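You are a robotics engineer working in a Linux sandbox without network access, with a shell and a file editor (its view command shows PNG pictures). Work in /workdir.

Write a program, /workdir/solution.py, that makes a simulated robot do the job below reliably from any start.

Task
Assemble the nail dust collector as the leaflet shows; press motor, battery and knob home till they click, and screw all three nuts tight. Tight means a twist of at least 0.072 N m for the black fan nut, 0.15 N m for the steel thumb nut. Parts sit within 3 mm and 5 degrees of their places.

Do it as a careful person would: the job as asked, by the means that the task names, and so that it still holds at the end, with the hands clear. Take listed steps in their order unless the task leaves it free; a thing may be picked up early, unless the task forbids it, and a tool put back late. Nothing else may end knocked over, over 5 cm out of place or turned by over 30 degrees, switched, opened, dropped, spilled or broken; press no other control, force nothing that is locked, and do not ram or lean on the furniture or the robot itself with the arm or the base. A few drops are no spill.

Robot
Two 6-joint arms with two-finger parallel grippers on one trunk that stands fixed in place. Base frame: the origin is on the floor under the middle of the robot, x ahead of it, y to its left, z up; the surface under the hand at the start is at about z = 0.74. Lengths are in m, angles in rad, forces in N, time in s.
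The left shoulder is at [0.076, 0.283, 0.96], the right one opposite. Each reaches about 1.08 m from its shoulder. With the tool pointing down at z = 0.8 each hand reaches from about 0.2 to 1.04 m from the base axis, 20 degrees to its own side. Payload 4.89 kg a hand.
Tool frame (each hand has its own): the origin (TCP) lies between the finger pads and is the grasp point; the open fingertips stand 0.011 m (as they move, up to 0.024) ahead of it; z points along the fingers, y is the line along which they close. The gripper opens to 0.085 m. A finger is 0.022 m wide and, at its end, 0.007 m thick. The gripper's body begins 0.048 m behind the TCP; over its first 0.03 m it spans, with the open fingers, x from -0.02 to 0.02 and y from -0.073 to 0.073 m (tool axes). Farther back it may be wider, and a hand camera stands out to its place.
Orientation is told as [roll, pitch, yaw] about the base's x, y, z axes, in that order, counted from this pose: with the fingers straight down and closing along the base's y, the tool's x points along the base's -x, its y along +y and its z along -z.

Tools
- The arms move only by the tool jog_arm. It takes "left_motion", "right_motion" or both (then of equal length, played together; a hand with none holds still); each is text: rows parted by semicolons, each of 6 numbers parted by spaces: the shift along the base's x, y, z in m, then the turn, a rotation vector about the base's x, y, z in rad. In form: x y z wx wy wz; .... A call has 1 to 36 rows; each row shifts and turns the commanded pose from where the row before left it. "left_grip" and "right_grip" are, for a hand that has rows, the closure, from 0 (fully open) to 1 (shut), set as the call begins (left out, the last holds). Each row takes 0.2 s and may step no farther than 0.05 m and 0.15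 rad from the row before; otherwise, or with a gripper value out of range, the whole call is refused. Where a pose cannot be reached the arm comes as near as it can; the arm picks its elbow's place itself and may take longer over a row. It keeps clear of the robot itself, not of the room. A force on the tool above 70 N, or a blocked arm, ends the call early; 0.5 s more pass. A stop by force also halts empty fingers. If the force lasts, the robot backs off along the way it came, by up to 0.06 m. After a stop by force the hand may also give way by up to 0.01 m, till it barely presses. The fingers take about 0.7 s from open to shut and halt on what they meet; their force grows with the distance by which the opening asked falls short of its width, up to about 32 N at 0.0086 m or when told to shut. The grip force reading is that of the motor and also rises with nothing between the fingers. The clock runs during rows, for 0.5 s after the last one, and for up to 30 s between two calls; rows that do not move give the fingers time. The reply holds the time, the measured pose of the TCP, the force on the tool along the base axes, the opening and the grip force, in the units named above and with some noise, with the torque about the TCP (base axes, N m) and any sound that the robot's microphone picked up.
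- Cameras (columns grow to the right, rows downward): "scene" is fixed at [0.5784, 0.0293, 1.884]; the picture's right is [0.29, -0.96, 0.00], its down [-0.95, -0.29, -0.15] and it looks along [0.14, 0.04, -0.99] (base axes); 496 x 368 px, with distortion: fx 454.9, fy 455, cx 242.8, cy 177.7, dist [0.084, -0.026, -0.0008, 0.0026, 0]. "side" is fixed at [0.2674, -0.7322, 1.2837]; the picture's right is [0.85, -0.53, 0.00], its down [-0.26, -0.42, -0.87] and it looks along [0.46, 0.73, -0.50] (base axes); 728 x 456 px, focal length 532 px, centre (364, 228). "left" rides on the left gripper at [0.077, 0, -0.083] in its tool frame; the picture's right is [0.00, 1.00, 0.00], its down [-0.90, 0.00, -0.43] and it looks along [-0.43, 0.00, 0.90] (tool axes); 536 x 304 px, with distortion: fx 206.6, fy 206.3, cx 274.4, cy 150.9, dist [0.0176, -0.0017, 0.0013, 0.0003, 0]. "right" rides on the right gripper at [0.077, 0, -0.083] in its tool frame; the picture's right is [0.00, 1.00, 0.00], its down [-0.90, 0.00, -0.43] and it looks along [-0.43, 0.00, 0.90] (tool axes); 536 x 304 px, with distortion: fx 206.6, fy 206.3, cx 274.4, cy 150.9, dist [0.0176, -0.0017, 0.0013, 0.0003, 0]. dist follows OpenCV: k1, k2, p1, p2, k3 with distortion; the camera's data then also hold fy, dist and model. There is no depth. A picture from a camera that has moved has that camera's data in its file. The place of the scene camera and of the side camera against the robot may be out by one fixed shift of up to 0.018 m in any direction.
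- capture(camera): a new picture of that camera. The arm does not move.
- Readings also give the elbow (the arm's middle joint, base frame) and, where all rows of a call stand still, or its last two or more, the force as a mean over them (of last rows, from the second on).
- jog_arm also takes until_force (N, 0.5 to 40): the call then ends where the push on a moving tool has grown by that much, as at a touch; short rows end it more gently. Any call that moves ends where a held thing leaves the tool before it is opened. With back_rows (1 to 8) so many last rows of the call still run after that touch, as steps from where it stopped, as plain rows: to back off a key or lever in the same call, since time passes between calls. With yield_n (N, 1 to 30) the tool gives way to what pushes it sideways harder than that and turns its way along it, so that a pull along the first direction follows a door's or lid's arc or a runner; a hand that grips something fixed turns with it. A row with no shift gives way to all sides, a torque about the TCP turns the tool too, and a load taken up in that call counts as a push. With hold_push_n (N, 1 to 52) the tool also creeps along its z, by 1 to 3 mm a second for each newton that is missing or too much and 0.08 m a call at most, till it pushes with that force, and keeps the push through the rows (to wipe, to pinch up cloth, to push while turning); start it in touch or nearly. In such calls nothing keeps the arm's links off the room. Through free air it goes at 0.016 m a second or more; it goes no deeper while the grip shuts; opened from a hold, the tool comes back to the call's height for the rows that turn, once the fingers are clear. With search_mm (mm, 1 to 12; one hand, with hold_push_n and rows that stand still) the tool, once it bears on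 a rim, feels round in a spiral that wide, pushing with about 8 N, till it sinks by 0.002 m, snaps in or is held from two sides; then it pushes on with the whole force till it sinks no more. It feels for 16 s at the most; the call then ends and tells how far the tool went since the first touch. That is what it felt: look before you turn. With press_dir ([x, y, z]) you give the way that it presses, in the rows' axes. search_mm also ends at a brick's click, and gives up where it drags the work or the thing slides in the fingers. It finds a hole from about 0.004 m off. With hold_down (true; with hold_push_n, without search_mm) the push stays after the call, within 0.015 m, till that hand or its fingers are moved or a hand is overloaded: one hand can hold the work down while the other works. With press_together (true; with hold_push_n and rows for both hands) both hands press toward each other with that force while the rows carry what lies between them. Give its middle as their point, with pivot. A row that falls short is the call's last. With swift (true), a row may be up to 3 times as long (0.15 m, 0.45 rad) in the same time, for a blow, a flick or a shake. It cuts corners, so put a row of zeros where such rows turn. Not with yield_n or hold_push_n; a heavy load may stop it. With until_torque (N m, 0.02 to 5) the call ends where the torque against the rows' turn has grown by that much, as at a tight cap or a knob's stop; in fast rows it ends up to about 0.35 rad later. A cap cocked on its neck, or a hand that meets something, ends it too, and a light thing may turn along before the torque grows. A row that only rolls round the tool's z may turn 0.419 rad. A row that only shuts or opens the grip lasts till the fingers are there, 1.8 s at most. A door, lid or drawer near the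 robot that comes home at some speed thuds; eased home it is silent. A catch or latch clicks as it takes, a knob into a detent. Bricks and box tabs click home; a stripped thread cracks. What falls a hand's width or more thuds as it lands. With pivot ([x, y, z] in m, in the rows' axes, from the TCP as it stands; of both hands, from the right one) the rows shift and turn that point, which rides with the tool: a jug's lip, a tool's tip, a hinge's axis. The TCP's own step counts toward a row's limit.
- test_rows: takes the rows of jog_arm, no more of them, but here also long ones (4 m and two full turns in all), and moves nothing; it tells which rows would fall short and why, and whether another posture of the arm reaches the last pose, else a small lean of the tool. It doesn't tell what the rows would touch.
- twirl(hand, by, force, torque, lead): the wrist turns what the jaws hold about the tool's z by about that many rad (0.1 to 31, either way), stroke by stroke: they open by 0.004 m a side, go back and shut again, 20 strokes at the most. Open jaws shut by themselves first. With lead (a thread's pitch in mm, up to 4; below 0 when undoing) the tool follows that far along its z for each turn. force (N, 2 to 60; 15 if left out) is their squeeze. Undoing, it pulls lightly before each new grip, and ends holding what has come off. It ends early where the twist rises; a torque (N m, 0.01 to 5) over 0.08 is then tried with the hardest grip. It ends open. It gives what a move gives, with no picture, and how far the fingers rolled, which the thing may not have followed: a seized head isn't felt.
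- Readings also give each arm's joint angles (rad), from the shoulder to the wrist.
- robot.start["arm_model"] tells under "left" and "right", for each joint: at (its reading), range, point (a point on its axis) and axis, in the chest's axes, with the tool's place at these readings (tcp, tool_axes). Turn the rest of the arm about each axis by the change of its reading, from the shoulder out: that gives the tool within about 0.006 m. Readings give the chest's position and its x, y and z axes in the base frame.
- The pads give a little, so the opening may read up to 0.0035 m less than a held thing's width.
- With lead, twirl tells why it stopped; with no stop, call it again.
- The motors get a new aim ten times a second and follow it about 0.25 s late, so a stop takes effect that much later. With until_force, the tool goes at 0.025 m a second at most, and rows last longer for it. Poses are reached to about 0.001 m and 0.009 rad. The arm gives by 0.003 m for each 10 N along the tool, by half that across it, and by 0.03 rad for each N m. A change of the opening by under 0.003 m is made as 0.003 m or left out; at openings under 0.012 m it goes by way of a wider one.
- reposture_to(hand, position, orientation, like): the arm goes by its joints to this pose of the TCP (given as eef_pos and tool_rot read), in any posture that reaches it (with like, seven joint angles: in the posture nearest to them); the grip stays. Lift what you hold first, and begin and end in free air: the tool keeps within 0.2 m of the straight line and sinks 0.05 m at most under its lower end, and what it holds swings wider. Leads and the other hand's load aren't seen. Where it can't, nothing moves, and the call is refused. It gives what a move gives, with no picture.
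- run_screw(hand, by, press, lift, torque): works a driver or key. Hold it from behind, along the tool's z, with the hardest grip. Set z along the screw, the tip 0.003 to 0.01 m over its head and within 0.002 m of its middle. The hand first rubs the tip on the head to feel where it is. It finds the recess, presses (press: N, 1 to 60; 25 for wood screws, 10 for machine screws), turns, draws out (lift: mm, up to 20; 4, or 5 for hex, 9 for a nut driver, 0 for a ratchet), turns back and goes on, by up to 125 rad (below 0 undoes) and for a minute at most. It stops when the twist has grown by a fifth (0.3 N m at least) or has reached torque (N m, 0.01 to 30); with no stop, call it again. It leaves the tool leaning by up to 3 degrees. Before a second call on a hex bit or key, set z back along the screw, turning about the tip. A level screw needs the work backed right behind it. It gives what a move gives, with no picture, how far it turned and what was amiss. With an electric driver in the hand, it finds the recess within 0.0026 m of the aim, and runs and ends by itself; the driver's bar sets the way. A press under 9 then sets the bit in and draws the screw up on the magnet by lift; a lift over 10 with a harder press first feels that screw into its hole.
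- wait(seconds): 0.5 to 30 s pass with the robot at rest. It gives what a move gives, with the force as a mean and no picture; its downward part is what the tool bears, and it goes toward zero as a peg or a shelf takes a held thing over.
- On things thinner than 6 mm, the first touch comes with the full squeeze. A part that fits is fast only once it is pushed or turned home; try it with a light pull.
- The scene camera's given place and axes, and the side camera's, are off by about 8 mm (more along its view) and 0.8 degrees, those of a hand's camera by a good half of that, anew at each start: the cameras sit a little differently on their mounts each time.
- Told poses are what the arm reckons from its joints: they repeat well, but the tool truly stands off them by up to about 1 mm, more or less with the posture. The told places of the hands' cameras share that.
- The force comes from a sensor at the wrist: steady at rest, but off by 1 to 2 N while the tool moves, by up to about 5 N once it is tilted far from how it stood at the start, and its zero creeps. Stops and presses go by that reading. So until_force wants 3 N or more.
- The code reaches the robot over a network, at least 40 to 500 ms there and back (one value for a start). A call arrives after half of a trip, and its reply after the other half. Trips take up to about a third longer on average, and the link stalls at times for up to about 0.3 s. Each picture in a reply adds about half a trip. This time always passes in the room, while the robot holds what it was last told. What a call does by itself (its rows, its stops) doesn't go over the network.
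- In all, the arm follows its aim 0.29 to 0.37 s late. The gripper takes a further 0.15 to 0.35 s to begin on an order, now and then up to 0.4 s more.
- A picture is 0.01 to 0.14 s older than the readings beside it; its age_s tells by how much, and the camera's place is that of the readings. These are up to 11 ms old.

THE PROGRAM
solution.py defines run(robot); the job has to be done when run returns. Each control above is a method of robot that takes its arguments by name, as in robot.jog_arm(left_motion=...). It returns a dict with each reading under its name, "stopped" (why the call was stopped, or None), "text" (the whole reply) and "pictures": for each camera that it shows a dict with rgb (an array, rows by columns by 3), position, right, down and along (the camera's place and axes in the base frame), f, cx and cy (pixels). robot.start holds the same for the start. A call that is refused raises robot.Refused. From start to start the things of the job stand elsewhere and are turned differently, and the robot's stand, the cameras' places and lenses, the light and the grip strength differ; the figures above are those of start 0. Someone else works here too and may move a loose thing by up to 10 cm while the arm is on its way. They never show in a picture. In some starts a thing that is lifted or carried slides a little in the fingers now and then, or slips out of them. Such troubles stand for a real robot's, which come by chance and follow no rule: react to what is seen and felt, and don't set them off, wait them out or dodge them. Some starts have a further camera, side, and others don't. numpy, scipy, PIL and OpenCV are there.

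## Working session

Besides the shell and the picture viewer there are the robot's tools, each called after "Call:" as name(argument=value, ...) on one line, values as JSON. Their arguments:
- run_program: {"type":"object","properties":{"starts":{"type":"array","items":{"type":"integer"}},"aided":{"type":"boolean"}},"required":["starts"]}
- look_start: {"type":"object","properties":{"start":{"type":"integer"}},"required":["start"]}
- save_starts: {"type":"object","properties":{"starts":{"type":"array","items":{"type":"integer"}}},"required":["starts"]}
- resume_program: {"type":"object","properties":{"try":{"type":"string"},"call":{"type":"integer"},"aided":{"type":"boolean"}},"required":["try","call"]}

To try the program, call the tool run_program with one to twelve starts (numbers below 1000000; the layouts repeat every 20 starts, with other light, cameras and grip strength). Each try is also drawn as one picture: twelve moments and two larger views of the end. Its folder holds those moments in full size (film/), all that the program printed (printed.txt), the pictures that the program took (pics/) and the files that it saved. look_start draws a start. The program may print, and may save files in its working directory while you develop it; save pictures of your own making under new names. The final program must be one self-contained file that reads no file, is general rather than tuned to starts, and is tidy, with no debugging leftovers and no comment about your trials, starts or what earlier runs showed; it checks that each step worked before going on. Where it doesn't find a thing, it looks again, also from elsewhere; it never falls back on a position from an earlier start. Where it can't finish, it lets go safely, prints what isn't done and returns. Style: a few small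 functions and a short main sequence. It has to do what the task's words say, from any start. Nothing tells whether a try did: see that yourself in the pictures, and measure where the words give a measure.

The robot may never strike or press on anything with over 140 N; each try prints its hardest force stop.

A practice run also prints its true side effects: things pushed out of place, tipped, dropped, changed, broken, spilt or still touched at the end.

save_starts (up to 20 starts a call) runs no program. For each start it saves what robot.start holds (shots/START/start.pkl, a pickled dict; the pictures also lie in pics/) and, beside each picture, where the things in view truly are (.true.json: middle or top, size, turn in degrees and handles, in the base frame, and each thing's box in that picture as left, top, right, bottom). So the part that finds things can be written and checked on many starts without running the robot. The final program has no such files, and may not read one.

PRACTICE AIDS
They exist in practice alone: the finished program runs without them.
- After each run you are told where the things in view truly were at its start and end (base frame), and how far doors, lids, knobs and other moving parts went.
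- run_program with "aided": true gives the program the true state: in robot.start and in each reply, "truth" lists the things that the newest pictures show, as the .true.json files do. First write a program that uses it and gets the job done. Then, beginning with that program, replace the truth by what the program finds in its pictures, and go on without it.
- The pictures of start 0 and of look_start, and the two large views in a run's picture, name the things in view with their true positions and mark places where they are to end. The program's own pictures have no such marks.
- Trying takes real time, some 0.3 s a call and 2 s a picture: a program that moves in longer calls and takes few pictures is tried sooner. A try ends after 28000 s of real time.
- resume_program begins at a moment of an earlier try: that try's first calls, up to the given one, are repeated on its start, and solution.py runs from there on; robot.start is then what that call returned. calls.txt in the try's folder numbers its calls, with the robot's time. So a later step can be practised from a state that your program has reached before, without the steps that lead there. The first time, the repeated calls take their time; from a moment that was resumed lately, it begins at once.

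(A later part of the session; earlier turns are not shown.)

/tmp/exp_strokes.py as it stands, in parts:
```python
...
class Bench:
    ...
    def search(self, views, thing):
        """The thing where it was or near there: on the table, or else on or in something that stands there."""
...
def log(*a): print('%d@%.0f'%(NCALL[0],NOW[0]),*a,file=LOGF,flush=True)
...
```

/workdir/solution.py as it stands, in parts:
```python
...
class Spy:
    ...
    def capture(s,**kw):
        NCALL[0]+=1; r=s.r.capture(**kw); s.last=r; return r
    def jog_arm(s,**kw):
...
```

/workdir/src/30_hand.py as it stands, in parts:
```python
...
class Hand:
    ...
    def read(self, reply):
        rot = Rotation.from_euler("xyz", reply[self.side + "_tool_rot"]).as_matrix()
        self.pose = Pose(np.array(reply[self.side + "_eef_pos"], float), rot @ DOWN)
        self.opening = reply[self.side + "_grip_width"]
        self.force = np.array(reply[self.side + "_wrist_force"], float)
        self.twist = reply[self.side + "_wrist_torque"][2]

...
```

Call:
run_program(starts=[63,64,65,66,67,68,69,70,71,72,73,74], aided=true)

```text
start 63: the program ran to its end; ended at 1008 s after 541 calls; force stops 0; side effects: none; picture: runs/022_start63/film.png
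truly, at the start (base frame, m): dust collector housing middle [0.66, 0.077, 0.79], turned -84.0 degrees; fan impeller middle [0.735, 0.314, 0.761], turned -90.0 degrees; pleated filter middle [0.764, 0.461, 0.76], turned -70.0 degrees; copper grille middle [0.713, -0.15, 0.764], turned -90.0 degrees; wrist pad middle [0.742, -0.306, 0.762], turned 96.0 degrees; fan motor middle [0.593, 0.267, 0.77], turned 100.0 degrees; black fan nut middle [0.613, 0.434, 0.755], turned -179.0 degrees; steel thumb nut middle [0.59, -0.158, 0.754], turned 176.0 degrees; steel thumb nut middle [0.47, -0.229, 0.747], turned 97.0 degrees; battery pack middle [0.52, -0.169, 0.767], turned -64.0 degrees; speed knob middle [0.601, 0.517, 0.754], turned 39.0 degrees; left dust collector parts board middle [0.673, 0.382, 0.744], turned -90.0 degrees; right dust collector parts board middle [0.673, -0.202, 0.744], turned -90.0 degrees
truly, at the end (base frame, m): dust collector housing middle [0.659, 0.078, 0.79], turned -84.0 degrees; fan impeller middle [0.654, 0.12, 0.77], turned -83.0 degrees; pleated filter middle [0.764, 0.461, 0.76], turned -70.0 degrees; copper grille middle [0.713, -0.15, 0.764], turned -90.0 degrees; wrist pad middle [0.742, -0.306, 0.762], turned 96.0 degrees; fan motor middle [0.654, 0.12, 0.771], turned 98.0 degrees; black fan nut middle [0.654, 0.12, 0.793], turned -135.0 degrees; steel thumb nut middle [0.59, -0.158, 0.754], turned 176.0 degrees; steel thumb nut middle [0.47, -0.229, 0.747], turned 97.0 degrees; battery pack middle [0.52, -0.169, 0.767], turned -64.0 degrees; speed knob middle [0.601, 0.517, 0.754], turned 39.0 degrees; dust collector leaflet middle [0.913, 0.09, 0.873], turned -90.0 degrees; left dust collector parts board middle [0.673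, 0.382, 0.744], turned -90.0 degrees; right dust collector parts board middle [0.673, -0.202, 0.744], turned -90.0 degrees
A catch under the fan_nut may be open.
CAP

start 64: the program ran to its end; ended at 1009 s after 553 calls; force stops 0; side effects: none; picture: runs/022_start64/film.png
truly, at the start (base frame, m): dust collector housing middle [0.599, -0.005, 0.79], turned -89.0 degrees; fan impeller middle [0.685, 0.214, 0.761], turned -90.0 degrees; pleated filter middle [0.762, 0.371, 0.759], turned -139.0 degrees; copper grille middle [0.663, -0.25, 0.764], turned -90.0 degrees; wrist pad middle [0.642, -0.419, 0.762], turned 161.0 degrees; fan motor middle [0.54, 0.375, 0.77], turned 83.0 degrees; black fan nut middle [0.589, 0.222, 0.755], turned -21.0 degrees; steel thumb nut middle [0.532, -0.329, 0.754], turned -50.0 degrees; steel thumb nut middle [0.439, -0.29, 0.747], turned 0.0 degrees; battery pack middle [0.538, -0.22, 0.77], turned 10.0 degrees; speed knob middle [0.614, 0.341, 0.756], turned 13.0 degrees; left dust collector parts board middle [0.623, 0.282, 0.744], turned -90.0 degrees; right dust collector parts board middle [0.623, -0.302, 0.744], turned -90.0 degrees; dust collector leaflet middle [0.876, -0.025, 0.873], turned -90.0 degrees
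truly, at the end (base frame, m): dust collector housing middle [0.599, -0.005, 0.79], turned -89.0 degrees; fan impeller middle [0.598, 0.037, 0.769], turned -88.0 degrees; pleated filter middle [0.762, 0.371, 0.759], turned -139.0 degrees; copper grille middle [0.663, -0.25, 0.764], turned -90.0 degrees; wrist pad middle [0.642, -0.419, 0.762], turned 161.0 degrees; fan motor middle [0.598, 0.037, 0.77], turned 92.0 degrees; black fan nut middle [0.597, 0.038, 0.789], turned -2.0 degrees; steel thumb nut middle [0.532, -0.329, 0.754], turned -50.0 degrees; steel thumb nut middle [0.439, -0.29, 0.747], turned 0.0 degrees; battery pack middle [0.538, -0.22, 0.77], turned 10.0 degrees; speed knob middle [0.614, 0.341, 0.756], turned 13.0 degrees; left dust collector parts board middle [0.623, 0.282, 0.744], turned -90.0 degrees; dust collector leaflet middle [0.876, -0.025, 0.873], turned -90.0 degrees; right dust collector parts board middle [0.623, -0.302, 0.744], turned -90.0 degrees
145@246 the fan_nut slipped out; 162@274 the fan_nut is not where it was; 192@332 the fan_nut is not where it was; 210@363 the fan_nut is not where it was; CAP

start 65: the program ran to its end; ended at 1013 s after 576 calls; force stops 0; side effects: none; picture: runs/022_start65/film.png
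truly, at the start (base frame, m): dust collector housing middle [0.672, 0.056, 0.79], turned -91.0 degrees; fan impeller middle [0.71, 0.284, 0.761], turned 2.0 degrees; pleated filter middle [0.773, 0.447, 0.76], turned 49.0 degrees; copper grille middle [0.713, -0.2, 0.764], turned -90.0 degrees; wrist pad middle [0.747, -0.385, 0.762], turned 144.0 degrees; fan motor middle [0.623, 0.435, 0.77], turned -76.0 degrees; black fan nut middle [0.593, 0.211, 0.755], turned -99.0 degrees; steel thumb nut middle [0.421, -0.249, 0.747], turned 55.0 degrees; steel thumb nut middle [0.535, -0.233, 0.751], turned -76.0 degrees; battery pack middle [0.499, -0.374, 0.759], turned 6.0 degrees; speed knob middle [0.61, 0.26, 0.756], turned -90.0 degrees; left dust collector parts board middle [0.673, 0.332, 0.744], turned -90.0 degrees; right dust collector parts board middle [0.673, -0.252, 0.744], turned -90.0 degrees
truly, at the end (base frame, m): dust collector housing middle [0.668, 0.06, 0.79], turned -89.0 degrees; fan impeller middle [0.667, 0.102, 0.769], turned 1.0 degrees; pleated filter middle [0.773, 0.447, 0.76], turned 49.0 degrees; copper grille middle [0.713, -0.2, 0.764], turned -90.0 degrees; wrist pad middle [0.747, -0.385, 0.762], turned 144.0 degrees; fan motor middle [0.667, 0.102, 0.769], turned -89.0 degrees; black fan nut middle [0.667, 0.102, 0.792], turned -1.0 degrees; steel thumb nut middle [0.421, -0.249, 0.747], turned 55.0 degrees; steel thumb nut middle [0.535, -0.233, 0.751], turned -76.0 degrees; battery pack middle [0.499, -0.374, 0.759], turned 6.0 degrees; speed knob middle [0.61, 0.26, 0.756], turned -90.0 degrees; left dust collector parts board middle [0.673, 0.332, 0.744], turned -90.0 degrees; dust collector leaflet middle [0.933, 0.05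, 0.873], turned -91.0 degrees; right dust collector parts board middle [0.673, -0.252, 0.744], turned -90.0 degrees
CAP

start 66: the program ran to its end; ended at 1004 s after 545 calls; force stops 0; side effects: none; picture: runs/022_start66/film.png
truly, at the start (base frame, m): dust collector housing middle [0.648, -0.026, 0.79], turned -92.0 degrees; fan impeller middle [0.723, 0.21, 0.761], turned -89.0 degrees; pleated filter middle [0.732, 0.381, 0.76], turned -131.0 degrees; copper grille middle [0.713, -0.25, 0.764], turned -90.0 degrees; wrist pad middle [0.76, -0.438, 0.762], turned 146.0 degrees; fan motor middle [0.604, 0.284, 0.77], turned -12.0 degrees; black fan nut middle [0.626, 0.149, 0.755], turned -12.0 degrees; steel thumb nut middle [0.417, -0.239, 0.747], turned 93.0 degrees; steel thumb nut middle [0.465, -0.228, 0.747], turned 65.0 degrees; battery pack middle [0.571, -0.456, 0.766], turned 83.0 degrees; speed knob middle [0.573, 0.401, 0.756], turned -77.0 degrees; left dust collector parts board middle [0.66, 0.277, 0.744], turned -89.0 degrees; right dust collector parts board middle [0.673, -0.302, 0.744], turned -90.0 degrees; dust collector leaflet middle [0.926, -0.018, 0.873], turned -89.0 degrees
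truly, at the end (base frame, m): dust collector housing middle [0.647, -0.025, 0.79], turned -91.0 degrees; fan impeller middle [0.647, 0.017, 0.77], turned -90.0 degrees; pleated filter middle [0.732, 0.381, 0.76], turned -131.0 degrees; copper grille middle [0.713, -0.25, 0.764], turned -90.0 degrees; wrist pad middle [0.76, -0.438, 0.762], turned 146.0 degrees; fan motor middle [0.647, 0.017, 0.771], turned -1.0 degrees; black fan nut middle [0.647, 0.017, 0.793], turned 1.0 degrees; steel thumb nut middle [0.417, -0.239, 0.747], turned 93.0 degrees; steel thumb nut middle [0.465, -0.228, 0.747], turned 65.0 degrees; battery pack middle [0.571, -0.456, 0.766], turned 83.0 degrees; speed knob middle [0.573, 0.401, 0.756], turned -77.0 degrees; left dust collector parts board middle [0.66, 0.277, 0.744], turned -89.0 degrees; dust collector leaflet middle [0.926, -0.018, 0.873], turned -89.0 degrees; right dust collector parts board middle [0.673, -0.302, 0.744], turned -90.0 degrees
A catch under the fan_nut may be open.
CAP

start 67: the program ran to its end; ended at 1012 s after 516 calls; force stops 0; side effects: none; picture: runs/022_start67/film.png
truly, at the start (base frame, m): dust collector housing middle [0.631, 0.0, 0.79], turned -81.0 degrees; fan impeller middle [0.678, 0.21, 0.761], turned -90.0 degrees; pleated filter middle [0.747, 0.386, 0.76], turned -29.0 degrees; copper grille middle [0.663, -0.25, 0.764], turned -90.0 degrees; wrist pad middle [0.727, -0.442, 0.761], turned -27.0 degrees; fan motor middle [0.542, 0.423, 0.767], turned -9.0 degrees; black fan nut middle [0.603, 0.376, 0.755], turned -53.0 degrees; steel thumb nut middle [0.533, -0.291, 0.754], turned 13.0 degrees; steel thumb nut middle [0.484, -0.288, 0.751], turned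 -121.0 degrees; battery pack middle [0.436, -0.454, 0.762], turned 43.0 degrees; speed knob middle [0.576, 0.224, 0.756], turned 131.0 degrees; left dust collector parts board middle [0.616, 0.277, 0.744], turned -90.0 degrees; right dust collector parts board middle [0.623, -0.302, 0.744], turned -90.0 degrees; square teal gel bottle middle [0.744, -0.322, 1.5], turned -90.0 degrees
truly, at the end (base frame, m): dust collector housing middle [0.63, 0.0, 0.79], turned -81.0 degrees; fan impeller middle [0.623, 0.041, 0.77], turned -84.0 degrees; pleated filter middle [0.747, 0.386, 0.76], turned -29.0 degrees; copper grille middle [0.663, -0.25, 0.764], turned -90.0 degrees; wrist pad middle [0.727, -0.442, 0.761], turned -27.0 degrees; fan motor middle [0.623, 0.041, 0.771], turned -82.0 degrees; black fan nut middle [0.623, 0.041, 0.793], turned 71.0 degrees; steel thumb nut middle [0.533, -0.291, 0.754], turned 13.0 degrees; steel thumb nut middle [0.484, -0.288, 0.751], turned -121.0 degrees; battery pack middle [0.436, -0.454, 0.762], turned 43.0 degrees; speed knob middle [0.576, 0.224, 0.756], turned 131.0 degrees; dust collector leaflet middle [0.87, -0.006, 0.873], turned -92.0 degrees; left dust collector parts board middle [0.616, 0.277, 0.744], turned -90.0 degrees; right dust collector parts board middle [0.623, -0.302, 0.744], turned -90.0 degrees
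A catch under the fan_nut may be open.
CAP

start 68: the program ran to its end; ended at 1012 s after 579 calls; force stops 0; side effects: none; picture: runs/022_start68/film.png
truly, at the start (base frame, m): dust collector housing middle [0.625, -0.013, 0.79], turned -87.0 degrees; fan impeller middle [0.664, 0.186, 0.761], turned -67.0 degrees; pleated filter middle [0.682, 0.36, 0.76], turned -116.0 degrees; copper grille middle [0.646, -0.243, 0.764], turned -89.0 degrees; wrist pad middle [0.659, -0.4, 0.762], turned 15.0 degrees; fan motor middle [0.539, 0.329, 0.77], turned -111.0 degrees; black fan nut middle [0.561, 0.252, 0.755], turned -30.0 degrees; steel thumb nut middle [0.433, -0.335, 0.747], turned 145.0 degrees; steel thumb nut middle [0.491, -0.306, 0.754], turned 150.0 degrees; battery pack middle [0.456, -0.394, 0.767], turned 88.0 degrees; speed knob middle [0.541, 0.208, 0.756], turned -89.0 degrees; left dust collector parts board middle [0.616, 0.279, 0.744], turned -89.0 degrees; right dust collector parts board middle [0.606, -0.296, 0.744], turned -89.0 degrees; dust collector leaflet middle [0.872, -0.1, 0.873], turned -90.0 degrees
truly, at the end (base frame, m): dust collector housing middle [0.625, -0.013, 0.79], turned -87.0 degrees; fan impeller middle [0.622, 0.029, 0.77], turned -43.0 degrees; pleated filter middle [0.682, 0.36, 0.76], turned -116.0 degrees; copper grille middle [0.646, -0.243, 0.764], turned -89.0 degrees; wrist pad middle [0.659, -0.4, 0.762], turned 15.0 degrees; fan motor middle [0.623, 0.029, 0.771], turned -86.0 degrees; black fan nut middle [0.623, 0.029, 0.793], turned -1.0 degrees; steel thumb nut middle [0.433, -0.335, 0.747], turned 145.0 degrees; steel thumb nut middle [0.491, -0.306, 0.754],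 turned 150.0 degrees; battery pack middle [0.456, -0.394, 0.767], turned 88.0 degrees; speed knob middle [0.541, 0.208, 0.756], turned -89.0 degrees; left dust collector parts board middle [0.616, 0.279, 0.744], turned -89.0 degrees; dust collector leaflet middle [0.872, -0.1, 0.873], turned -90.0 degrees; right dust collector parts board middle [0.606, -0.296, 0.744], turned -89.0 degrees
84@152 the housing is not where it was; A catch under the fan_nut may be open.
CAP

start 69: the program ran to its end; ended at 1003 s after 524 calls; force stops 0; side effects: none; picture: runs/022_start69/film.png
truly, at the start (base frame, m): dust collector housing middle [0.707, -0.027, 0.79], turned -87.0 degrees; fan impeller middle [0.785, 0.214, 0.761], turned -90.0 degrees; pleated filter middle [0.827, 0.422, 0.759], turned -85.0 degrees; copper grille middle [0.754, -0.248, 0.764], turned -177.0 degrees; wrist pad middle [0.795, -0.435, 0.762], turned -128.0 degrees; fan motor middle [0.682, 0.309, 0.77], turned -178.0 degrees; black fan nut middle [0.64, 0.419, 0.751], turned -43.0 degrees; steel thumb nut middle [0.63, -0.337, 0.754], turned 138.0 degrees; steel thumb nut middle [0.585, -0.391, 0.751], turned 49.0 degrees; battery pack middle [0.623, -0.465, 0.766], turned 27.0 degrees; speed knob middle [0.674, 0.163, 0.756], turned -95.0 degrees; left dust collector parts board middle [0.723, 0.282, 0.744], turned -90.0 degrees; right dust collector parts board middle [0.723, -0.302, 0.744], turned -90.0 degrees
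truly, at the end (base frame, m): dust collector housing middle [0.707, -0.026, 0.79], turned -88.0 degrees; fan impeller middle [0.705, 0.016, 0.769], turned -87.0 degrees; pleated filter middle [0.827, 0.422, 0.759], turned -85.0 degrees; copper grille middle [0.754, -0.248, 0.764], turned -177.0 degrees; wrist pad middle [0.795, -0.435, 0.762], turned -128.0 degrees; fan motor middle [0.705, 0.016, 0.77], turned -178.0 degrees; black fan nut middle [0.705, 0.016, 0.792], turned 66.0 degrees; steel thumb nut middle [0.63, -0.337, 0.754], turned 138.0 degrees; steel thumb nut middle [0.585, -0.391, 0.751], turned 49.0 degrees; battery pack middle [0.623, -0.465, 0.766], turned 27.0 degrees; speed knob middle [0.674, 0.163, 0.756], turned -95.0 degrees; dust collector leaflet middle [0.975, -0.01, 0.873], turned -90.0 degrees; left dust collector parts board middle [0.723, 0.282, 0.744], turned -90.0 degrees; right dust collector parts board middle [0.723, -0.302, 0.744], turned -90.0 degrees
A catch under the fan_nut may be open.
CAP

start 70: the program ran to its end; ended at 1003 s after 560 calls; force stops 0; side effects: none; picture: runs/022_start70/film.png
truly, at the start (base frame, m): dust collector housing middle [0.629, -0.018, 0.79], turned -93.0 degrees; fan impeller middle [0.561, 0.232, 0.761], turned -20.0 degrees; pleated filter middle [0.745, 0.366, 0.76], turned 117.0 degrees; copper grille middle [0.663, -0.25, 0.764], turned -90.0 degrees; wrist pad middle [0.75, -0.405, 0.762], turned 24.0 degrees; fan motor middle [0.57, 0.347, 0.77], turned 37.0 degrees; black fan nut middle [0.623, 0.396, 0.755], turned 171.0 degrees; steel thumb nut middle [0.453, -0.456, 0.747], turned -171.0 degrees; steel thumb nut middle [0.547, -0.252, 0.754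], turned -167.0 degrees; battery pack middle [0.431, -0.238, 0.762], turned 84.0 degrees; speed knob middle [0.627, 0.325, 0.756], turned 91.0 degrees; left dust collector parts board middle [0.623, 0.282, 0.744], turned -90.0 degrees; right dust collector parts board middle [0.623, -0.302, 0.744], turned -90.0 degrees; dust collector leaflet middle [0.88, -0.023, 0.873], turned -90.0 degrees
truly, at the end (base frame, m): dust collector housing middle [0.628, -0.016, 0.79], turned -92.0 degrees; fan impeller middle [0.63, 0.026, 0.77], turned -5.0 degrees; pleated filter middle [0.745, 0.366, 0.76], turned 117.0 degrees; copper grille middle [0.663, -0.25, 0.764], turned -90.0 degrees; wrist pad middle [0.75, -0.405, 0.762], turned 24.0 degrees; fan motor middle [0.63, 0.026, 0.771], turned -3.0 degrees; black fan nut middle [0.63, 0.026, 0.793], turned -45.0 degrees; steel thumb nut middle [0.453, -0.456, 0.747], turned -171.0 degrees; steel thumb nut middle [0.547, -0.252, 0.754], turned -167.0 degrees; battery pack middle [0.431, -0.238, 0.762], turned 84.0 degrees; speed knob middle [0.627, 0.325, 0.756], turned 91.0 degrees; dust collector leaflet middle [0.88, -0.023, 0.873], turned -90.0 degrees; left dust collector parts board middle [0.623, 0.282, 0.744], turned -90.0 degrees; right dust collector parts board middle [0.623, -0.302, 0.744], turned -90.0 degrees
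A catch under the fan_nut may be open.
CAP

start 71: the program ran to its end; ended at 1008 s after 524 calls; force stops 0; side effects: none; picture: runs/022_start71/film.png
truly, at the start (base frame, m): dust collector housing middle [0.6, -0.03, 0.79], turned -88.0 degrees; fan impeller middle [0.691, 0.185, 0.761], turned 11.0 degrees; pleated filter middle [0.684, 0.404, 0.76], turned -41.0 degrees; copper grille middle [0.656, -0.244, 0.764], turned -89.0 degrees; wrist pad middle [0.643, -0.402, 0.762], turned 168.0 degrees; fan motor middle [0.547, 0.352, 0.77], turned -90.0 degrees; black fan nut middle [0.58, 0.243, 0.755], turned -134.0 degrees; steel thumb nut middle [0.501, -0.234, 0.754], turned -1.0 degrees; steel thumb nut middle [0.509, -0.432, 0.753], turned -89.0 degrees; battery pack middle [0.378, -0.267, 0.762], turned -3.0 degrees; speed knob middle [0.571, 0.182, 0.756], turned 156.0 degrees; right dust collector parts board middle [0.617, -0.296, 0.744], turned -89.0 degrees; left dust collector parts board middle [0.622, 0.282, 0.744], turned -90.0 degrees; dust collector leaflet middle [0.883, -0.026, 0.873], turned -89.0 degrees
truly, at the end (base frame, m): dust collector housing middle [0.602, -0.027, 0.79], turned -89.0 degrees; fan impeller middle [0.6, 0.014, 0.769], turned -1.0 degrees; pleated filter middle [0.684, 0.404, 0.76], turned -41.0 degrees; copper grille middle [0.656, -0.244, 0.764], turned -89.0 degrees; wrist pad middle [0.643, -0.402, 0.762], turned 168.0 degrees; fan motor middle [0.6, 0.015, 0.77], turned -89.0 degrees; black fan nut middle [0.6, 0.015, 0.791], turned 3.0 degrees; steel thumb nut middle [0.501, -0.234, 0.754], turned -1.0 degrees; steel thumb nut middle [0.509, -0.432, 0.753], turned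 -89.0 degrees; battery pack middle [0.378, -0.267, 0.762], turned -3.0 degrees; speed knob middle [0.571, 0.182, 0.756], turned 156.0 degrees; left dust collector parts board middle [0.622, 0.282, 0.744], turned -90.0 degrees; dust collector leaflet middle [0.883, -0.026, 0.873], turned -89.0 degrees; right dust collector parts board middle [0.617, -0.296, 0.744], turned -89.0 degrees
146@270 the housing is not where it was; 179@329 the housing is not where it was; 183@340 the fan_nut slipped out; A catch under the fan_nut may be open.
CAP

start 72: the program ran to its end; ended at 1008 s after 527 calls; force stops 0; side effects: none; picture: runs/022_start72/film.png
truly, at the start (base frame, m): dust collector housing middle [0.67, 0.033, 0.79], turned -84.0 degrees; fan impeller middle [0.735, 0.264, 0.761], turned -90.0 degrees; pleated filter middle [0.801, 0.445, 0.76], turned -53.0 degrees; copper grille middle [0.713, -0.2, 0.764], turned -90.0 degrees; wrist pad middle [0.712, -0.391, 0.761], turned 93.0 degrees; fan motor middle [0.598, 0.447, 0.77], turned -11.0 degrees; black fan nut middle [0.637, 0.356, 0.755], turned 28.0 degrees; steel thumb nut middle [0.467, -0.226, 0.747], turned -147.0 degrees; steel thumb nut middle [0.537, -0.332, 0.752], turned -83.0 degrees; battery pack middle [0.567, -0.407, 0.766], turned 79.0 degrees; speed knob middle [0.59, 0.34, 0.756], turned -2.0 degrees; right dust collector parts board middle [0.673, -0.252, 0.744], turned -90.0 degrees; left dust collector parts board middle [0.673, 0.332, 0.744], turned -90.0 degrees; square teal gel bottle middle [0.794, -0.272, 1.5], turned -90.0 degrees; square brown gel bottle middle [0.794, -0.334, 1.5], turned -90.0 degrees; right polish display parts board middle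 [0.898, -0.232, 1.464], turned -90.0 degrees
truly, at the end (base frame, m): dust collector housing middle [0.669, 0.034, 0.79], turned -84.0 degrees; fan impeller middle [0.664, 0.076, 0.77], turned -87.0 degrees; pleated filter middle [0.801, 0.445, 0.76], turned -53.0 degrees; copper grille middle [0.713, -0.2, 0.764], turned -90.0 degrees; wrist pad middle [0.712, -0.391, 0.761], turned 93.0 degrees; fan motor middle [0.665, 0.076, 0.771], turned 5.0 degrees; black fan nut middle [0.665, 0.076, 0.793], turned 159.0 degrees; steel thumb nut middle [0.467, -0.226, 0.747], turned -147.0 degrees; steel thumb nut middle [0.537, -0.332, 0.752], turned -83.0 degrees; battery pack middle [0.567, -0.407, 0.766], turned 79.0 degrees; speed knob middle [0.59, 0.34, 0.756], turned -2.0 degrees; dust collector leaflet middle [0.935, 0.05, 0.873], turned -90.0 degrees; left dust collector parts board middle [0.673, 0.332, 0.744], turned -90.0 degrees; right dust collector parts board middle [0.673, -0.252, 0.744], turned -90.0 degrees
113@219 the impeller was missed; 177@338 the fan_nut has shifted in the fingers; A catch under the fan_nut may be open.
CAP

start 73: the program ran to its end; ended at 1011 s after 500 calls; force stops 0; side effects: none; picture: runs/022_start73/film.png
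truly, at the start (base frame, m): dust collector housing middle [0.67, -0.021, 0.79], turned -95.0 degrees; fan impeller middle [0.723, 0.214, 0.761], turned -92.0 degrees; pleated filter middle [0.779, 0.405, 0.76], turned -179.0 degrees; copper grille middle [0.713, -0.25, 0.764], turned -90.0 degrees; wrist pad middle [0.698, -0.441, 0.761], turned 99.0 degrees; fan motor middle [0.589, 0.414, 0.77], turned -113.0 degrees; black fan nut middle [0.626, 0.313, 0.755], turned -116.0 degrees; steel thumb nut middle [0.498, -0.24, 0.747], turned 79.0 degrees; steel thumb nut middle [0.567, -0.423, 0.754], turned 28.0 degrees; battery pack middle [0.41, -0.259, 0.762], turned -6.0 degrees; speed knob middle [0.615, 0.204, 0.756], turned -179.0 degrees; right dust collector parts board middle [0.673, -0.302, 0.744], turned -90.0 degrees; left dust collector parts board middle [0.664, 0.284, 0.744], turned -92.0 degrees
truly, at the end (base frame, m): dust collector housing middle [0.67, -0.021, 0.79], turned -95.0 degrees; fan impeller middle [0.673, 0.022, 0.77], turned -97.0 degrees; pleated filter middle [0.779, 0.405, 0.76], turned -179.0 degrees; copper grille middle [0.713, -0.25, 0.764], turned -90.0 degrees; wrist pad middle [0.698, -0.441, 0.761], turned 99.0 degrees; fan motor middle [0.674, 0.021, 0.771], turned -95.0 degrees; black fan nut middle [0.674, 0.021, 0.793], turned 24.0 degrees; steel thumb nut middle [0.498, -0.24, 0.747], turned 79.0 degrees; steel thumb nut middle [0.567, -0.423, 0.754], turned 28.0 degrees; battery pack middle [0.41, -0.259, 0.762], turned -6.0 degrees; speed knob middle [0.615, 0.204, 0.756], turned -179.0 degrees; dust collector leaflet middle [0.918, 0.019, 0.873], turned -91.0 degrees; left dust collector parts board middle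 [0.664, 0.284, 0.744], turned -92.0 degrees; right dust collector parts board middle [0.673, -0.302, 0.744], turned -90.0 degrees
A catch under the fan_nut may be open.
CAP

start 74: the program ran to its end; ended at 1015 s after 544 calls; force stops 0; side effects: none; picture: runs/022_start74/film.png
truly, at the start (base frame, m): dust collector housing middle [0.653, 0.054, 0.79], turned -89.0 degrees; fan impeller middle [0.716, 0.254, 0.761], turned -95.0 degrees; pleated filter middle [0.806, 0.444, 0.76], turned 64.0 degrees; copper grille middle [0.713, -0.2, 0.764], turned -90.0 degrees; wrist pad middle [0.773, -0.365, 0.762], turned 8.0 degrees; fan motor middle [0.595, 0.459, 0.77], turned 102.0 degrees; black fan nut middle [0.634, 0.27, 0.755], turned -130.0 degrees; steel thumb nut middle [0.492, -0.348, 0.747], turned -32.0 degrees; steel thumb nut middle [0.465, -0.399, 0.747], turned 108.0 degrees; battery pack middle [0.484, -0.166, 0.762], turned -153.0 degrees; speed knob middle [0.672, 0.429, 0.756], turned 49.0 degrees; left dust collector parts board middle [0.66, 0.327, 0.744], turned -95.0 degrees; right dust collector parts board middle [0.673, -0.252, 0.744], turned -90.0 degrees; dust collector leaflet middle [0.923, 0.114, 0.873], turned -89.0 degrees
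truly, at the end (base frame, m): dust collector housing middle [0.65, 0.059, 0.79], turned -88.0 degrees; fan impeller middle [0.649, 0.101, 0.769], turned -89.0 degrees; pleated filter middle [0.806, 0.444, 0.76], turned 64.0 degrees; copper grille middle [0.713, -0.2, 0.764], turned -90.0 degrees; wrist pad middle [0.773, -0.365, 0.762], turned 8.0 degrees; fan motor middle [0.649, 0.101, 0.769], turned 92.0 degrees; black fan nut middle [0.649, 0.101, 0.791], turned 1.0 degrees; steel thumb nut middle [0.492, -0.348, 0.747], turned -32.0 degrees; steel thumb nut middle [0.465, -0.399, 0.747], turned 108.0 degrees; battery pack middle [0.484, -0.166, 0.762], turned -153.0 degrees; speed knob middle [0.672, 0.429, 0.756], turned 49.0 degrees; left dust collector parts board middle [0.66, 0.327, 0.744], turned -95.0 degrees; dust collector leaflet middle [0.923, 0.114, 0.873], turned -89.0 degrees; right dust collector parts board middle [0.673, -0.252, 0.744], turned -90.0 degrees
CAP
```

```bash
cd /workdir; export OMP_NUM_THREADS=1 OPENBLAS_NUM_THREADS=1; cat > /tmp/st.py <<'E'
import re,glob,sys,numpy as np,collections
np.set_printoptions(suppress=True,precision=1,linewidth=170)
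S=collections.defaultdict(list)
for run in sorted(glob.glob('/workdir/runs/%s_*'%sys.argv[1])):
    t=open(run+'/log.txt').read(); seq=''; out=False
    for l in t.split('=========== fan_nut')[1].split('\n'):
        if 'HEARD pop' in l: seq+='P'; out=True
        if 'HEARD snap' in l: seq+='s'; out=False
        if 'BEGIN' in l: seq+='|'
        if "'hold_push_n': 20" in l or "'hold_push_n': 30" in l or "'hold_push_n': 45" in l: seq+='v'
        if 'search_mm' in l: seq+='S'
        m=re.search(r'lower -> (\S+)',l)
        if m: seq+='#' if float(m.group(1))<6.5 else '-'
        if re.search(r"hold_push_n': 5\}",l): seq+='a'
        if re.search(r"hold_push_n': 5, 'yield",l): seq+='y'
        m=re.search(r'STROKE (\d) (-?1) dz (\S+) F \[(.*?)\] tw (\S+) yaw (\S+) t (\S+) (\[.*?\]) ?(STOP)?',l)
        if m:
            F=np.array(m.group(4).split(),float); pop='pop' in m.group(8)
            if 'pop' in m.group(8) and 'snap' not in m.group(8): pass
            seq+=m.group(1)
            if pop or not out: S[m.group(1),m.group(2)].append((float(m.group(3)),np.hypot(*F[:2]),F[2],abs(float(m.group(5))),float(m.group(7)),pop,bool(m.group(9))))
    print(run[-2:],seq)
for k in sorted(S):
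    a=np.array(S[k]); print(k,len(a),'dz %.1f lat %.1f fz %.1f tw %.3f t %.1f'%tuple(a[:,:5].mean(0)),'pops',int(a[:,5].sum()),'stops',int(a[:,6].sum()))
E
./py /tmp/st.py 022; grep -m1 -B3 -A22 "hold_push_n': 20" runs/022_start63/log.txt | cut -c1-170
```

```text
63 #|-a-y-aP##vvv0011223400112234001122340011223400112234001122
64 #|-a#-a-y-a-y#-y#0011223400112234001122340011223
65 #|-a##-y-a-y-a-y-a-a-a-a-a-a-aS0Ps0Ps1Ps1223400112234001122340011223400112234001122
66 #|-a-y##-a-y-a-y-Pas00Ps11223400P1vvv122340011223400112234001122340011
67 -a-a-a-Pa|#vvv001122340011223400112234001122340011223
68 #|P-a#vvv001122340011223400112234001122340011223400112234
69 #|-a-Py#vvv001122340011223400112234001122340011223400
70 #|-a-y#-Py#vvv0011223400112234001122340011223400112234001122340
71 #|-aP#-a-a-a-a-a#vvv001122340011223400112234001122340
72 -a|-a-y#P##vvv00112234001122340011223400112234001
73 P#|#vvv0011223400112234001122340011223400112234001
74 #|-a-y-aP-y-a-a-a-a-a-asv001122340Ps01122340011223400Ps11223400112234001
('0', '-1') 18 dz 0.1 lat 2.0 fz 7.9 tw 0.013 t 4.6 pops 1 stops 0
('0', '1') 18 dz -1.0 lat 1.6 fz 5.2 tw 0.021 t 4.3 pops 0 stops 0
('1', '-1') 16 dz 0.4 lat 0.8 fz 1.5 tw 0.007 t 4.7 pops 1 stops 0
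('1', '1') 18 dz -0.4 lat 1.3 fz 0.1 tw 0.024 t 4.7 pops 4 stops 0
('2', '-1') 16 dz -0.5 lat 1.7 fz 10.4 tw 0.016 t 4.0 pops 0 stops 0
('2', '1') 16 dz -1.2 lat 1.4 fz 8.9 tw 0.029 t 3.8 pops 0 stops 1
('3', '1') 15 dz -0.4 lat 0.2 fz -0.0 tw 0.014 t 9.9 pops 0 stops 0
('4', '-1') 14 dz -0.3 lat 3.0 fz 10.1 tw 0.016 t 4.0 pops 0 stops 0
192@361     l {} [654.8 119.8 834.3] yaw 2.35 F [-0.2  0.  -0.4] T [ 1. -2. -2.] w 27.5 ff 0  
193@363     l {} [654.9 119.7 829.1] yaw 2.35 F [-0.1  0.4  0.5] T [-3. -1.  1.] w 0.0 ff 24  
194@365     l {'until_force': 5} [654.6 119.5 824.1] yaw 2.35 F [-0.7  0.9  1.3] T [-9. -6.  3.] w 0.0 ff 24  r7 touch
195@368     l {'hold_push_n': 20} [654.9 119.6 822.6] yaw 2.35 F [-5.7  3.  20.6] T [-5. 19.  2.] w 0.0 ff 20  
196@370     l {'hold_push_n': 4} [654.9 119.7 822.7] yaw 2.35 F [-0.8  0.5  5. ] T [-10.   6.   1.] w 0.0 ff 23  
197@372     l {} [654.8 119.5 832.5] yaw 2.35 F [-0.3  0.3 -0.7] T [-3. -4. -1.] w 0.0 ff 24  
198@373     l {} [654.3 120.3 828.8] yaw 2.35 F [-0.6  0.  -0.1] T [ 1. -8.  0.] w 0.0 ff 23  
199@375     l {'until_force': 5} [654.5 120.6 822.8] yaw 2.35 F [-0.9  0.1  1.1] T [-2. -8.  1.] w 0.0 ff 24  r8 touch
200@378     l {'hold_push_n': 30} [654.7 120.6 822.6] yaw 2.34 F [-8.   4.1 30. ] T [ 1. 15.  1.] w 0.0 ff 19  
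201@381     l {'hold_push_n': 4} [654.7 120.6 822.7] yaw 2.34 F [-1.2  1.5  4.7] T [-12.  -4.   1.] w 0.0 ff 19  
202@382     l {} [654.5 120.3 832.6] yaw 2.34 F [0.  0.2 0.4] T [-4. -1. -1.] w 0.0 ff 24  
203@383     l {} [654.4 120.4 828.7] yaw 2.35 F [-0.1  0.6  0.4] T [-8.  1. -1.] w 0.0 ff 23  
204@386     l {'until_force': 5} [654.7 120.3 822.9] yaw 2.35 F [-0.7  0.3  0.9] T [-5. -8.  0.] w 0.0 ff 23  r8 touch
205@388     l {'hold_push_n': 45} [654.8 120.2 822.7] yaw 2.35 F [-12.    4.5  44.8] T [ 1. 37.  1.] w 0.0 ff 20  
206@391     l {'hold_push_n': 4} [654.8 120.3 822.9] yaw 2.35 F [-1.7  0.6  5.5] T [ 1. -2.  1.] w 0.0 ff 24  
213@404     l {'until_torque': 0.08} [654.2 119.7 810.6] yaw -2.35 F [-2.3  0.6  5. ] T [-1. 12.  1.] w 19.5 ff 29  
214@406 STROKE 0 1 dz -0.7 F [-1.8  0.7  4.6] tw 0.01 yaw -2.35 t 4.2 []  d [ 0.1 -0.6] tilt 0.2 []
220@416     l {'until_torque': 0.08} [654.5 120.4 811.9] yaw 2.34 F [-3.2  0.8  9.1] T [ 7.  3. -2.] w 19.5 ff 28  
221@418 STROKE 0 -1 dz 0.4 F [-2.9  1.4  8.9] tw -0.02 yaw 2.34 t 4.2 []  d [0.1 0.7] tilt 0.2 []
228@430     l {'until_torque': 0.08, 'yield_n': 2} [654.7 120.  811.6] yaw -2.35 F [-2.2 -0.3  0.9] T [-17.   0.   1.] w 19.5 ff 29  
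229@432 STROKE 1 1 dz -0.3 F [-2.  -1.   0.8] tw 0.01 yaw -2.35 t 4.6 []  d [ 0.9 -0.2] tilt 0.4 []
236@443     l {'until_torque': 0.08, 'yield_n': 2} [654.4 119.8 812.9] yaw 2.35 F [-0.4  0.9  2.1] T [-16.  -1.  -2.] w 19.5 ff 28  
237@445 STROKE 1 -1 dz 0.6 F [0.1 0.5 2. ] tw -0.02 yaw 2.35 t 4.7 []  d [-0.7  0.1] tilt 0.3 []
242@454     l {'until_torque': 0.08, 'hold_push_n': 10, 'yield_n': 2} [654.3 120.  812.1] yaw -2.35 F [-1.2 -0.8  8.7] T [2. 7. 1.] w 19.5 ff 29  
243@456 STROKE 2 1 dz -0.5 F [-0.7 -0.5  8.5] tw 0.01 yaw -2.35 t 3.6 []  d [0. 0.] tilt 0.1 []
249@466     l {'until_torque': 0.08, 'hold_push_n': 10, 'yield_n': 2} [654.4 119.7 810.6] yaw 2.35 F [-1.4  0.9 10.5] T [ 3. -3. -1.] w 19.5 ff 28  
```

```bash
cd /workdir && for s in 63 67 68 69 70 71 72 73 74; do echo == $s; grep -m1 -B3 -A1 "HEARD pop" runs/022_start$s/log.txt | cut -c1-150; done
```

```text
== 63
163@303 lower -> 8.5 at [0.5 0.1] v46 cpu0
164@306     l {'hold_push_n': 5} [655.  119.6 813.4] yaw 2.35 F [-3.9  0.   5.2] T [-23.  13.   0.] w 19.5 ff 29  
164@306 PROBE 0 h 8.5 4.5 F [-3.9  0.   5.2] [] [] t7.2
168@312     l {'until_force': 5} [654.4 119.6 813.2] yaw 2.35 F [0.4 0.4 0.7] T [-9. -2.  2.] w 19.5 ff 29 HEARD pop r8 touch
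168@312 lower -> 4.3 at [0.1 0.2] v46 cpu0
== 67
194@378     l {'hold_push_n': 5} [624.1  40.1 818.2] yaw 2.35 F [-0.9  1.3  4.5] T [3. 0. 1.] w 19.6 ff 25  
198@384     l {'until_force': 5} [623.2  41.9 816.8] yaw 2.34 F [1.  0.6 0.1] T [6. 2. 0.] w 19.6 ff 26  r7 touch
198@384 lower -> 7.8 at [0.3 0.6] v54 cpu0
199@387     l {'hold_push_n': 5} [622.6  41.4 813.4] yaw 2.34 F [-0.5  1.7  4.7] T [ 3.  4. -1.] w 19.6 ff 26 HEARD pop 
199@387 bring_in -> goal [624.7  41.3 809. ] off [-2.1  0.1  4.4] v54 cpu1
== 68
188@328 lower -> 4.4 at [-0.2 -0.1] v55 cpu0
188@328 bring_in -> goal [622.6  29.2 809.1] off [-0.6  0.3  4.4] v55 cpu0
188@328 BEGIN []
189@329     l {} [621.9  29.7 819.4] yaw 2.35 F [ 0.1 -0.4 -1.1] T [ 2. -1. -1.] w 19.6 ff 36 HEARD pop 
192@333     l {'until_force': 5} [622.8  29.4 816.1] yaw 2.35 F [-0.7 -0.6 -1. ] T [-1.  4. -1.] w 19.6 ff 36  r7 touch
== 69
179@344 PROBE 0 h 8.3 5.5 F [-0.3 -0.1  0.4] [] [] t7.5
183@350     l {'until_force': 5} [706.3  17.3 817.7] yaw 2.35 F [-0.4 -0.6  0.4] T [-1. -3. -1.] w 20.0 ff 37  r7 touch
183@350 lower -> 8.2 at [ 0.4 -0.2] v50 cpu0
184@352     l {'hold_push_n': 5, 'yield_n': 2} [706.1  17.1 813.5] yaw 2.35 F [-1.1 -0.1 -0.8] T [-4.  0.  0.] w 20.0 ff 38 HEARD pop 
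184@352 PROBE 1 h 8.2 4.0 F [-1.1 -0.1 -0.8] [] ['pop'] t7.4
== 70
163@289 PROBE 0 h 4.1 4.1 F [0.9 0.4 0.6] [] [] t4.7
167@294     l {'until_force': 5} [629.4  25.4 817.6] yaw 2.36 F [-0.1  0.9  0.8] T [1. 3. 1.] w 20.0 ff 33  r8 touch
167@294 lower -> 8.2 at [ 0.3 -0.3] v46 cpu0
168@297     l {'hold_push_n': 5, 'yield_n': 2} [629.5  25.  814.6] yaw 2.36 F [0.1 1.7 2.9] T [0. 1. 0.] w 20.0 ff 33 HEARD pop 
168@297 PROBE 1 h 8.2 5.2 F [0.1 1.7 2.9] [] ['pop'] t7.0
== 71
219@401 lower -> 8.6 at [-0.5  0.3] v60 cpu0
220@404     r {'hold_push_n': 5} [599.9  12.4 813.9] yaw 2.35 F [-3.7 -0.8  4.9] T [-5. 15.  1.] w 19.7 ff 29  
220@404 PROBE 0 h 8.6 4.5 F [-3.7 -0.8  4.9] [] [] t7.1
222@407     r {} [600.7  13.  823.3] yaw 2.35 F [-0.1 -0.2 -1.8] T [ 2. -4. -1.] w 19.9 ff 30 HEARD pop 
224@410     r {'until_force': 5} [600.7  12.8 815.7] yaw 2.35 F [0.5 0.6 1.4] T [ 3. -4.  0.] w 19.9 ff 29  r10 touch
== 72
228@430     l {'until_force': 5} [663.9  77.  813.8] yaw 2.35 F [-0.3 -0.3  0.2] T [ 2. -6.  0.] w 19.6 ff 27  r8 touch
228@430 lower -> 4.3 at [-0.2  0. ] v62 cpu0
228@430 PROBE 0 h 4.3 4.3 F [-0.3 -0.3  0.2] [] [] t4.8
232@437     l {'until_force': 5} [663.9  76.9 813.8] yaw 2.35 F [0.  0.  1.5] T [-2.  3.  1.] w 19.6 ff 26 HEARD pop r11 touch
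232@437 lower -> 4.3 at [0.7 0.3] v62 cpu0
== 73
142@285 take -> w 19.5 held [ -0.2   0.  -27. ] y0.0 t0.0 v45 cpu0
146@294 check_load v46 was 0.22 slid 0.48 dz 1.1 free 0.59 d [ 0.6 -1.   1.8] t5.5
146@294 refit_housing -> True [669.7 -21.3 740. ] y-95.2 t0.0 ['0.53', '0.73', '0.82'] v46 cpu0
149@300     l {'until_force': 5} [672.8  21.2 813.7] yaw 2.35 F [0.8 0.9 0.6] T [-18.  13.   0.] w 19.5 ff 36 HEARD pop r10 touch
149@300 lower -> 4.2 at [-0.2  0.2] v46 cpu0
== 74
163@302 lower -> 8.4 at [ 0.3 -0.1] v46 cpu0
164@305     l {'hold_push_n': 5} [652.5  97.5 813.3] yaw 2.35 F [-3.2 -2.   5.1] T [4. 0. 4.] w 19.6 ff 30  
164@305 PROBE 0 h 8.4 4.3 F [-3.2 -2.   5.1] [] [] t7.3
166@308     l {} [652.4  97.9 823.7] yaw 2.35 F [ 0.3 -0.5 -1.6] T [11.  2.  1.] w 20.1 ff 30 HEARD pop 
168@311     l {'until_force': 5} [652.   98.  816.8] yaw 2.35 F [0.1 0.9 0.8] T [ 8. -6.  1.] w 20.1 ff 30  r7 touch
```

```bash
cd /workdir && cat > /tmp/mini.py <<'E'
import numpy as np
from scipy.spatial.transform import Rotation
np.set_printoptions(suppress=True,precision=1)
class M:
    def __init__(s,robot,side='left'): s.r=robot; s.side=side; s.read(robot.start)
    def read(s,r): s.p=np.array(r[s.side+'_eef_pos'])*1e3; s.yaw=r[s.side+'_tool_rot'][2]; s.F=np.array(r[s.side+'_wrist_force']); s.w=r[s.side+'_grip_width']*1e3; s.last=r
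    def j(s,tag,rows,w=None,**k):
        if w is not None: k[s.side+'_grip']=float(np.clip(1-w/85.1,0,1))
        k[s.side+'_motion']="; ".join("%.5f %.5f %.5f 0 0 %.4f"%(r[0]/1e3,r[1]/1e3,r[2]/1e3,r[3]) for r in rows)
        r=s.r.jog_arm(**k); s.read(r)
        if tag or r.get('heard'): print(tag,s.p,'yaw %.2f'%s.yaw,s.F,'w %.1f'%s.w,r.get('heard') or '',(r['stopped'] or '')[-30:])
        return r['stopped']
    def still(s,tag,n=4,w=None,**k): return s.j(tag,[(0,0,0,0)]*n,w,**k)
    def to(s,p,w=None):
        for i in range(2): s.j('',[(*(np.array(p)-s.p),0),(0,0,0,0),(0,0,0,0)],w)
    def roll(s,tag,to,**k):
        a=to-s.yaw; n=int(abs(a)/.4)+1; return s.j(tag,[(0,0,0,a/n)]*n,**k)
    def truth(s):
        r=s.r.capture(camera=s.side); print('   ',[(t['name'],t['centre'],t.get('tilt')) for t in r.get('truth',[]) if 'fan' in t['name']])
E
cat /tmp/mini.py > solution.py; cat >> solution.py <<'E'
def run(robot):
    m=M(robot); m.still('start'); m.truth(); p=m.p.copy()
    m.still('grip push 30',10,hold_push_n=30); m.still('',10,hold_push_n=4); m.truth()
    m.still('grip push 45',10,hold_push_n=45); m.still('',10,hold_push_n=4); m.still('open',4,28); m.truth()
E
sed -n 207,213p runs/022_start63/calls.txt
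```

```text
207 393.0 s jog_arm
208 394.4 s jog_arm
209 396.4 s jog_arm
210 397.6 s jog_arm
211 399.6 s jog_arm
212 400.6 s jog_arm
213 403.8 s jog_arm
```

Call:
resume_program(try="022_start63", call=211, aided=true)

```text
start 63: the program ran to its end; ended at 415 s after 9 calls; force stops 0; side effects: dust fan is still touched; picture: runs/023_start63/film.png
truly, at the start (base frame, m): dust collector housing middle [0.66, 0.077, 0.79], turned -84.0 degrees; fan impeller middle [0.735, 0.314, 0.761], turned -90.0 degrees; pleated filter middle [0.764, 0.461, 0.76], turned -70.0 degrees; copper grille middle [0.713, -0.15, 0.764], turned -90.0 degrees; wrist pad middle [0.742, -0.306, 0.762], turned 96.0 degrees; fan motor middle [0.593, 0.267, 0.77], turned 100.0 degrees; black fan nut middle [0.613, 0.434, 0.755], turned -179.0 degrees; steel thumb nut middle [0.59, -0.158, 0.754], turned 176.0 degrees; steel thumb nut middle [0.47, -0.229, 0.747], turned 97.0 degrees; battery pack middle [0.52, -0.169, 0.767], turned -64.0 degrees; speed knob middle [0.601, 0.517, 0.754], turned 39.0 degrees; left dust collector parts board middle [0.673, 0.382, 0.744], turned -90.0 degrees; right dust collector parts board middle [0.673, -0.202, 0.744], turned -90.0 degrees
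truly, at the end (base frame, m): dust collector housing middle [0.659, 0.078, 0.79], turned -84.0 degrees; fan impeller middle [0.654, 0.12, 0.769], turned -84.0 degrees; pleated filter middle [0.764, 0.461, 0.76], turned -70.0 degrees; copper grille middle [0.713, -0.15, 0.764], turned -90.0 degrees; wrist pad middle [0.742, -0.306, 0.762], turned 96.0 degrees; fan motor middle [0.655, 0.12, 0.77], turned 96.0 degrees; black fan nut middle [0.655, 0.12, 0.792], turned -136.0 degrees; steel thumb nut middle [0.59, -0.158, 0.754], turned 176.0 degrees; steel thumb nut middle [0.47, -0.229, 0.747], turned 97.0 degrees; battery pack middle [0.52, -0.169, 0.767], turned -64.0 degrees; speed knob middle [0.601, 0.517, 0.754], turned 39.0 degrees; dust collector leaflet middle [0.913, 0.09, 0.873], turned -90.0 degrees; left dust collector parts board middle [0.673, 0.382, 0.744], turned -90.0 degrees; right dust collector parts board middle [0.673, -0.202, 0.744], turned -90.0 degrees
start [654.  120.3 811.3] yaw 2.35 [-1.1  0.8  1.1] w 19.5  
    [('fan impeller', [0.655, 0.12, 0.769], 0), ('fan motor', [0.655, 0.12, 0.77], 0), ('black fan nut', [0.655, 0.12, 0.792], 0)]
grip push 30 [655.1 119.6 806. ] yaw 2.35 [-7.4  0.7 28. ] w 19.5  
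    [('fan impeller', [0.655, 0.12, 0.769], 0), ('fan motor', [0.655, 0.12, 0.77], 0), ('black fan nut', [0.655, 0.12, 0.792], 0)]
grip push 45 [654.9 119.6 805.8] yaw 2.35 [-13.4   5.7  46.6] w 19.5 snap 
open [654.8 120.4 804.6] yaw 2.35 [1.1 0.2 2.5] w 28.8  
    [('fan impeller', [0.654, 0.12, 0.769], 0), ('fan motor', [0.655, 0.12, 0.77], 0), ('black fan nut', [0.655, 0.12, 0.792], 0)]
```

```bash
cd /workdir && cat /tmp/mini.py > solution.py; cat >> solution.py <<'E'
def run(robot):
    m=M(robot); p=m.p.copy(); m.still('open',4,34); m.to(p+[0,0,-15]); m.still('shut',4,0)
    for f in (10,15,20,30):
        m.still('hub push %d'%f,10,hold_push_n=f)
        if m.last.get('heard'): break
    m.still('',10,hold_push_n=4); m.still('open',4,34); m.truth()
    # pull out again by the nut, then tighten and press once more
    m.to(p+[0,0,0]); m.to(p); m.still('shut',4,0)
    for i in range(8):
        m.j('pull',[(0,0,1,0),(0,0,0,0),(0,0,0,0)])
        if m.last.get('heard'): break
    m.still('open',4,28); m.truth()
    for i in range(12):
        m.to(p); m.still('',4,0); st=m.roll('stroke',-2.35,until_torque=.08,hold_push_n=8); m.still('',4,28); m.roll('',2.35)
        if st: break
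    m.to(p); m.to(p); m.still('',4,0)
    for i in range(6): m.roll('',m.yaw-.05)
    m.still('open',4,34); m.truth(); m.to(p+[0,0,-15]); m.still('shut',4,0)
    for f in (10,15,20,30,45):
        m.still('hub push %d'%f,10,hold_push_n=f)
        if m.last.get('heard'): break
    m.still('',10,hold_push_n=4); m.still('open',4,34); m.truth()
E
```

```text
(no output)
```

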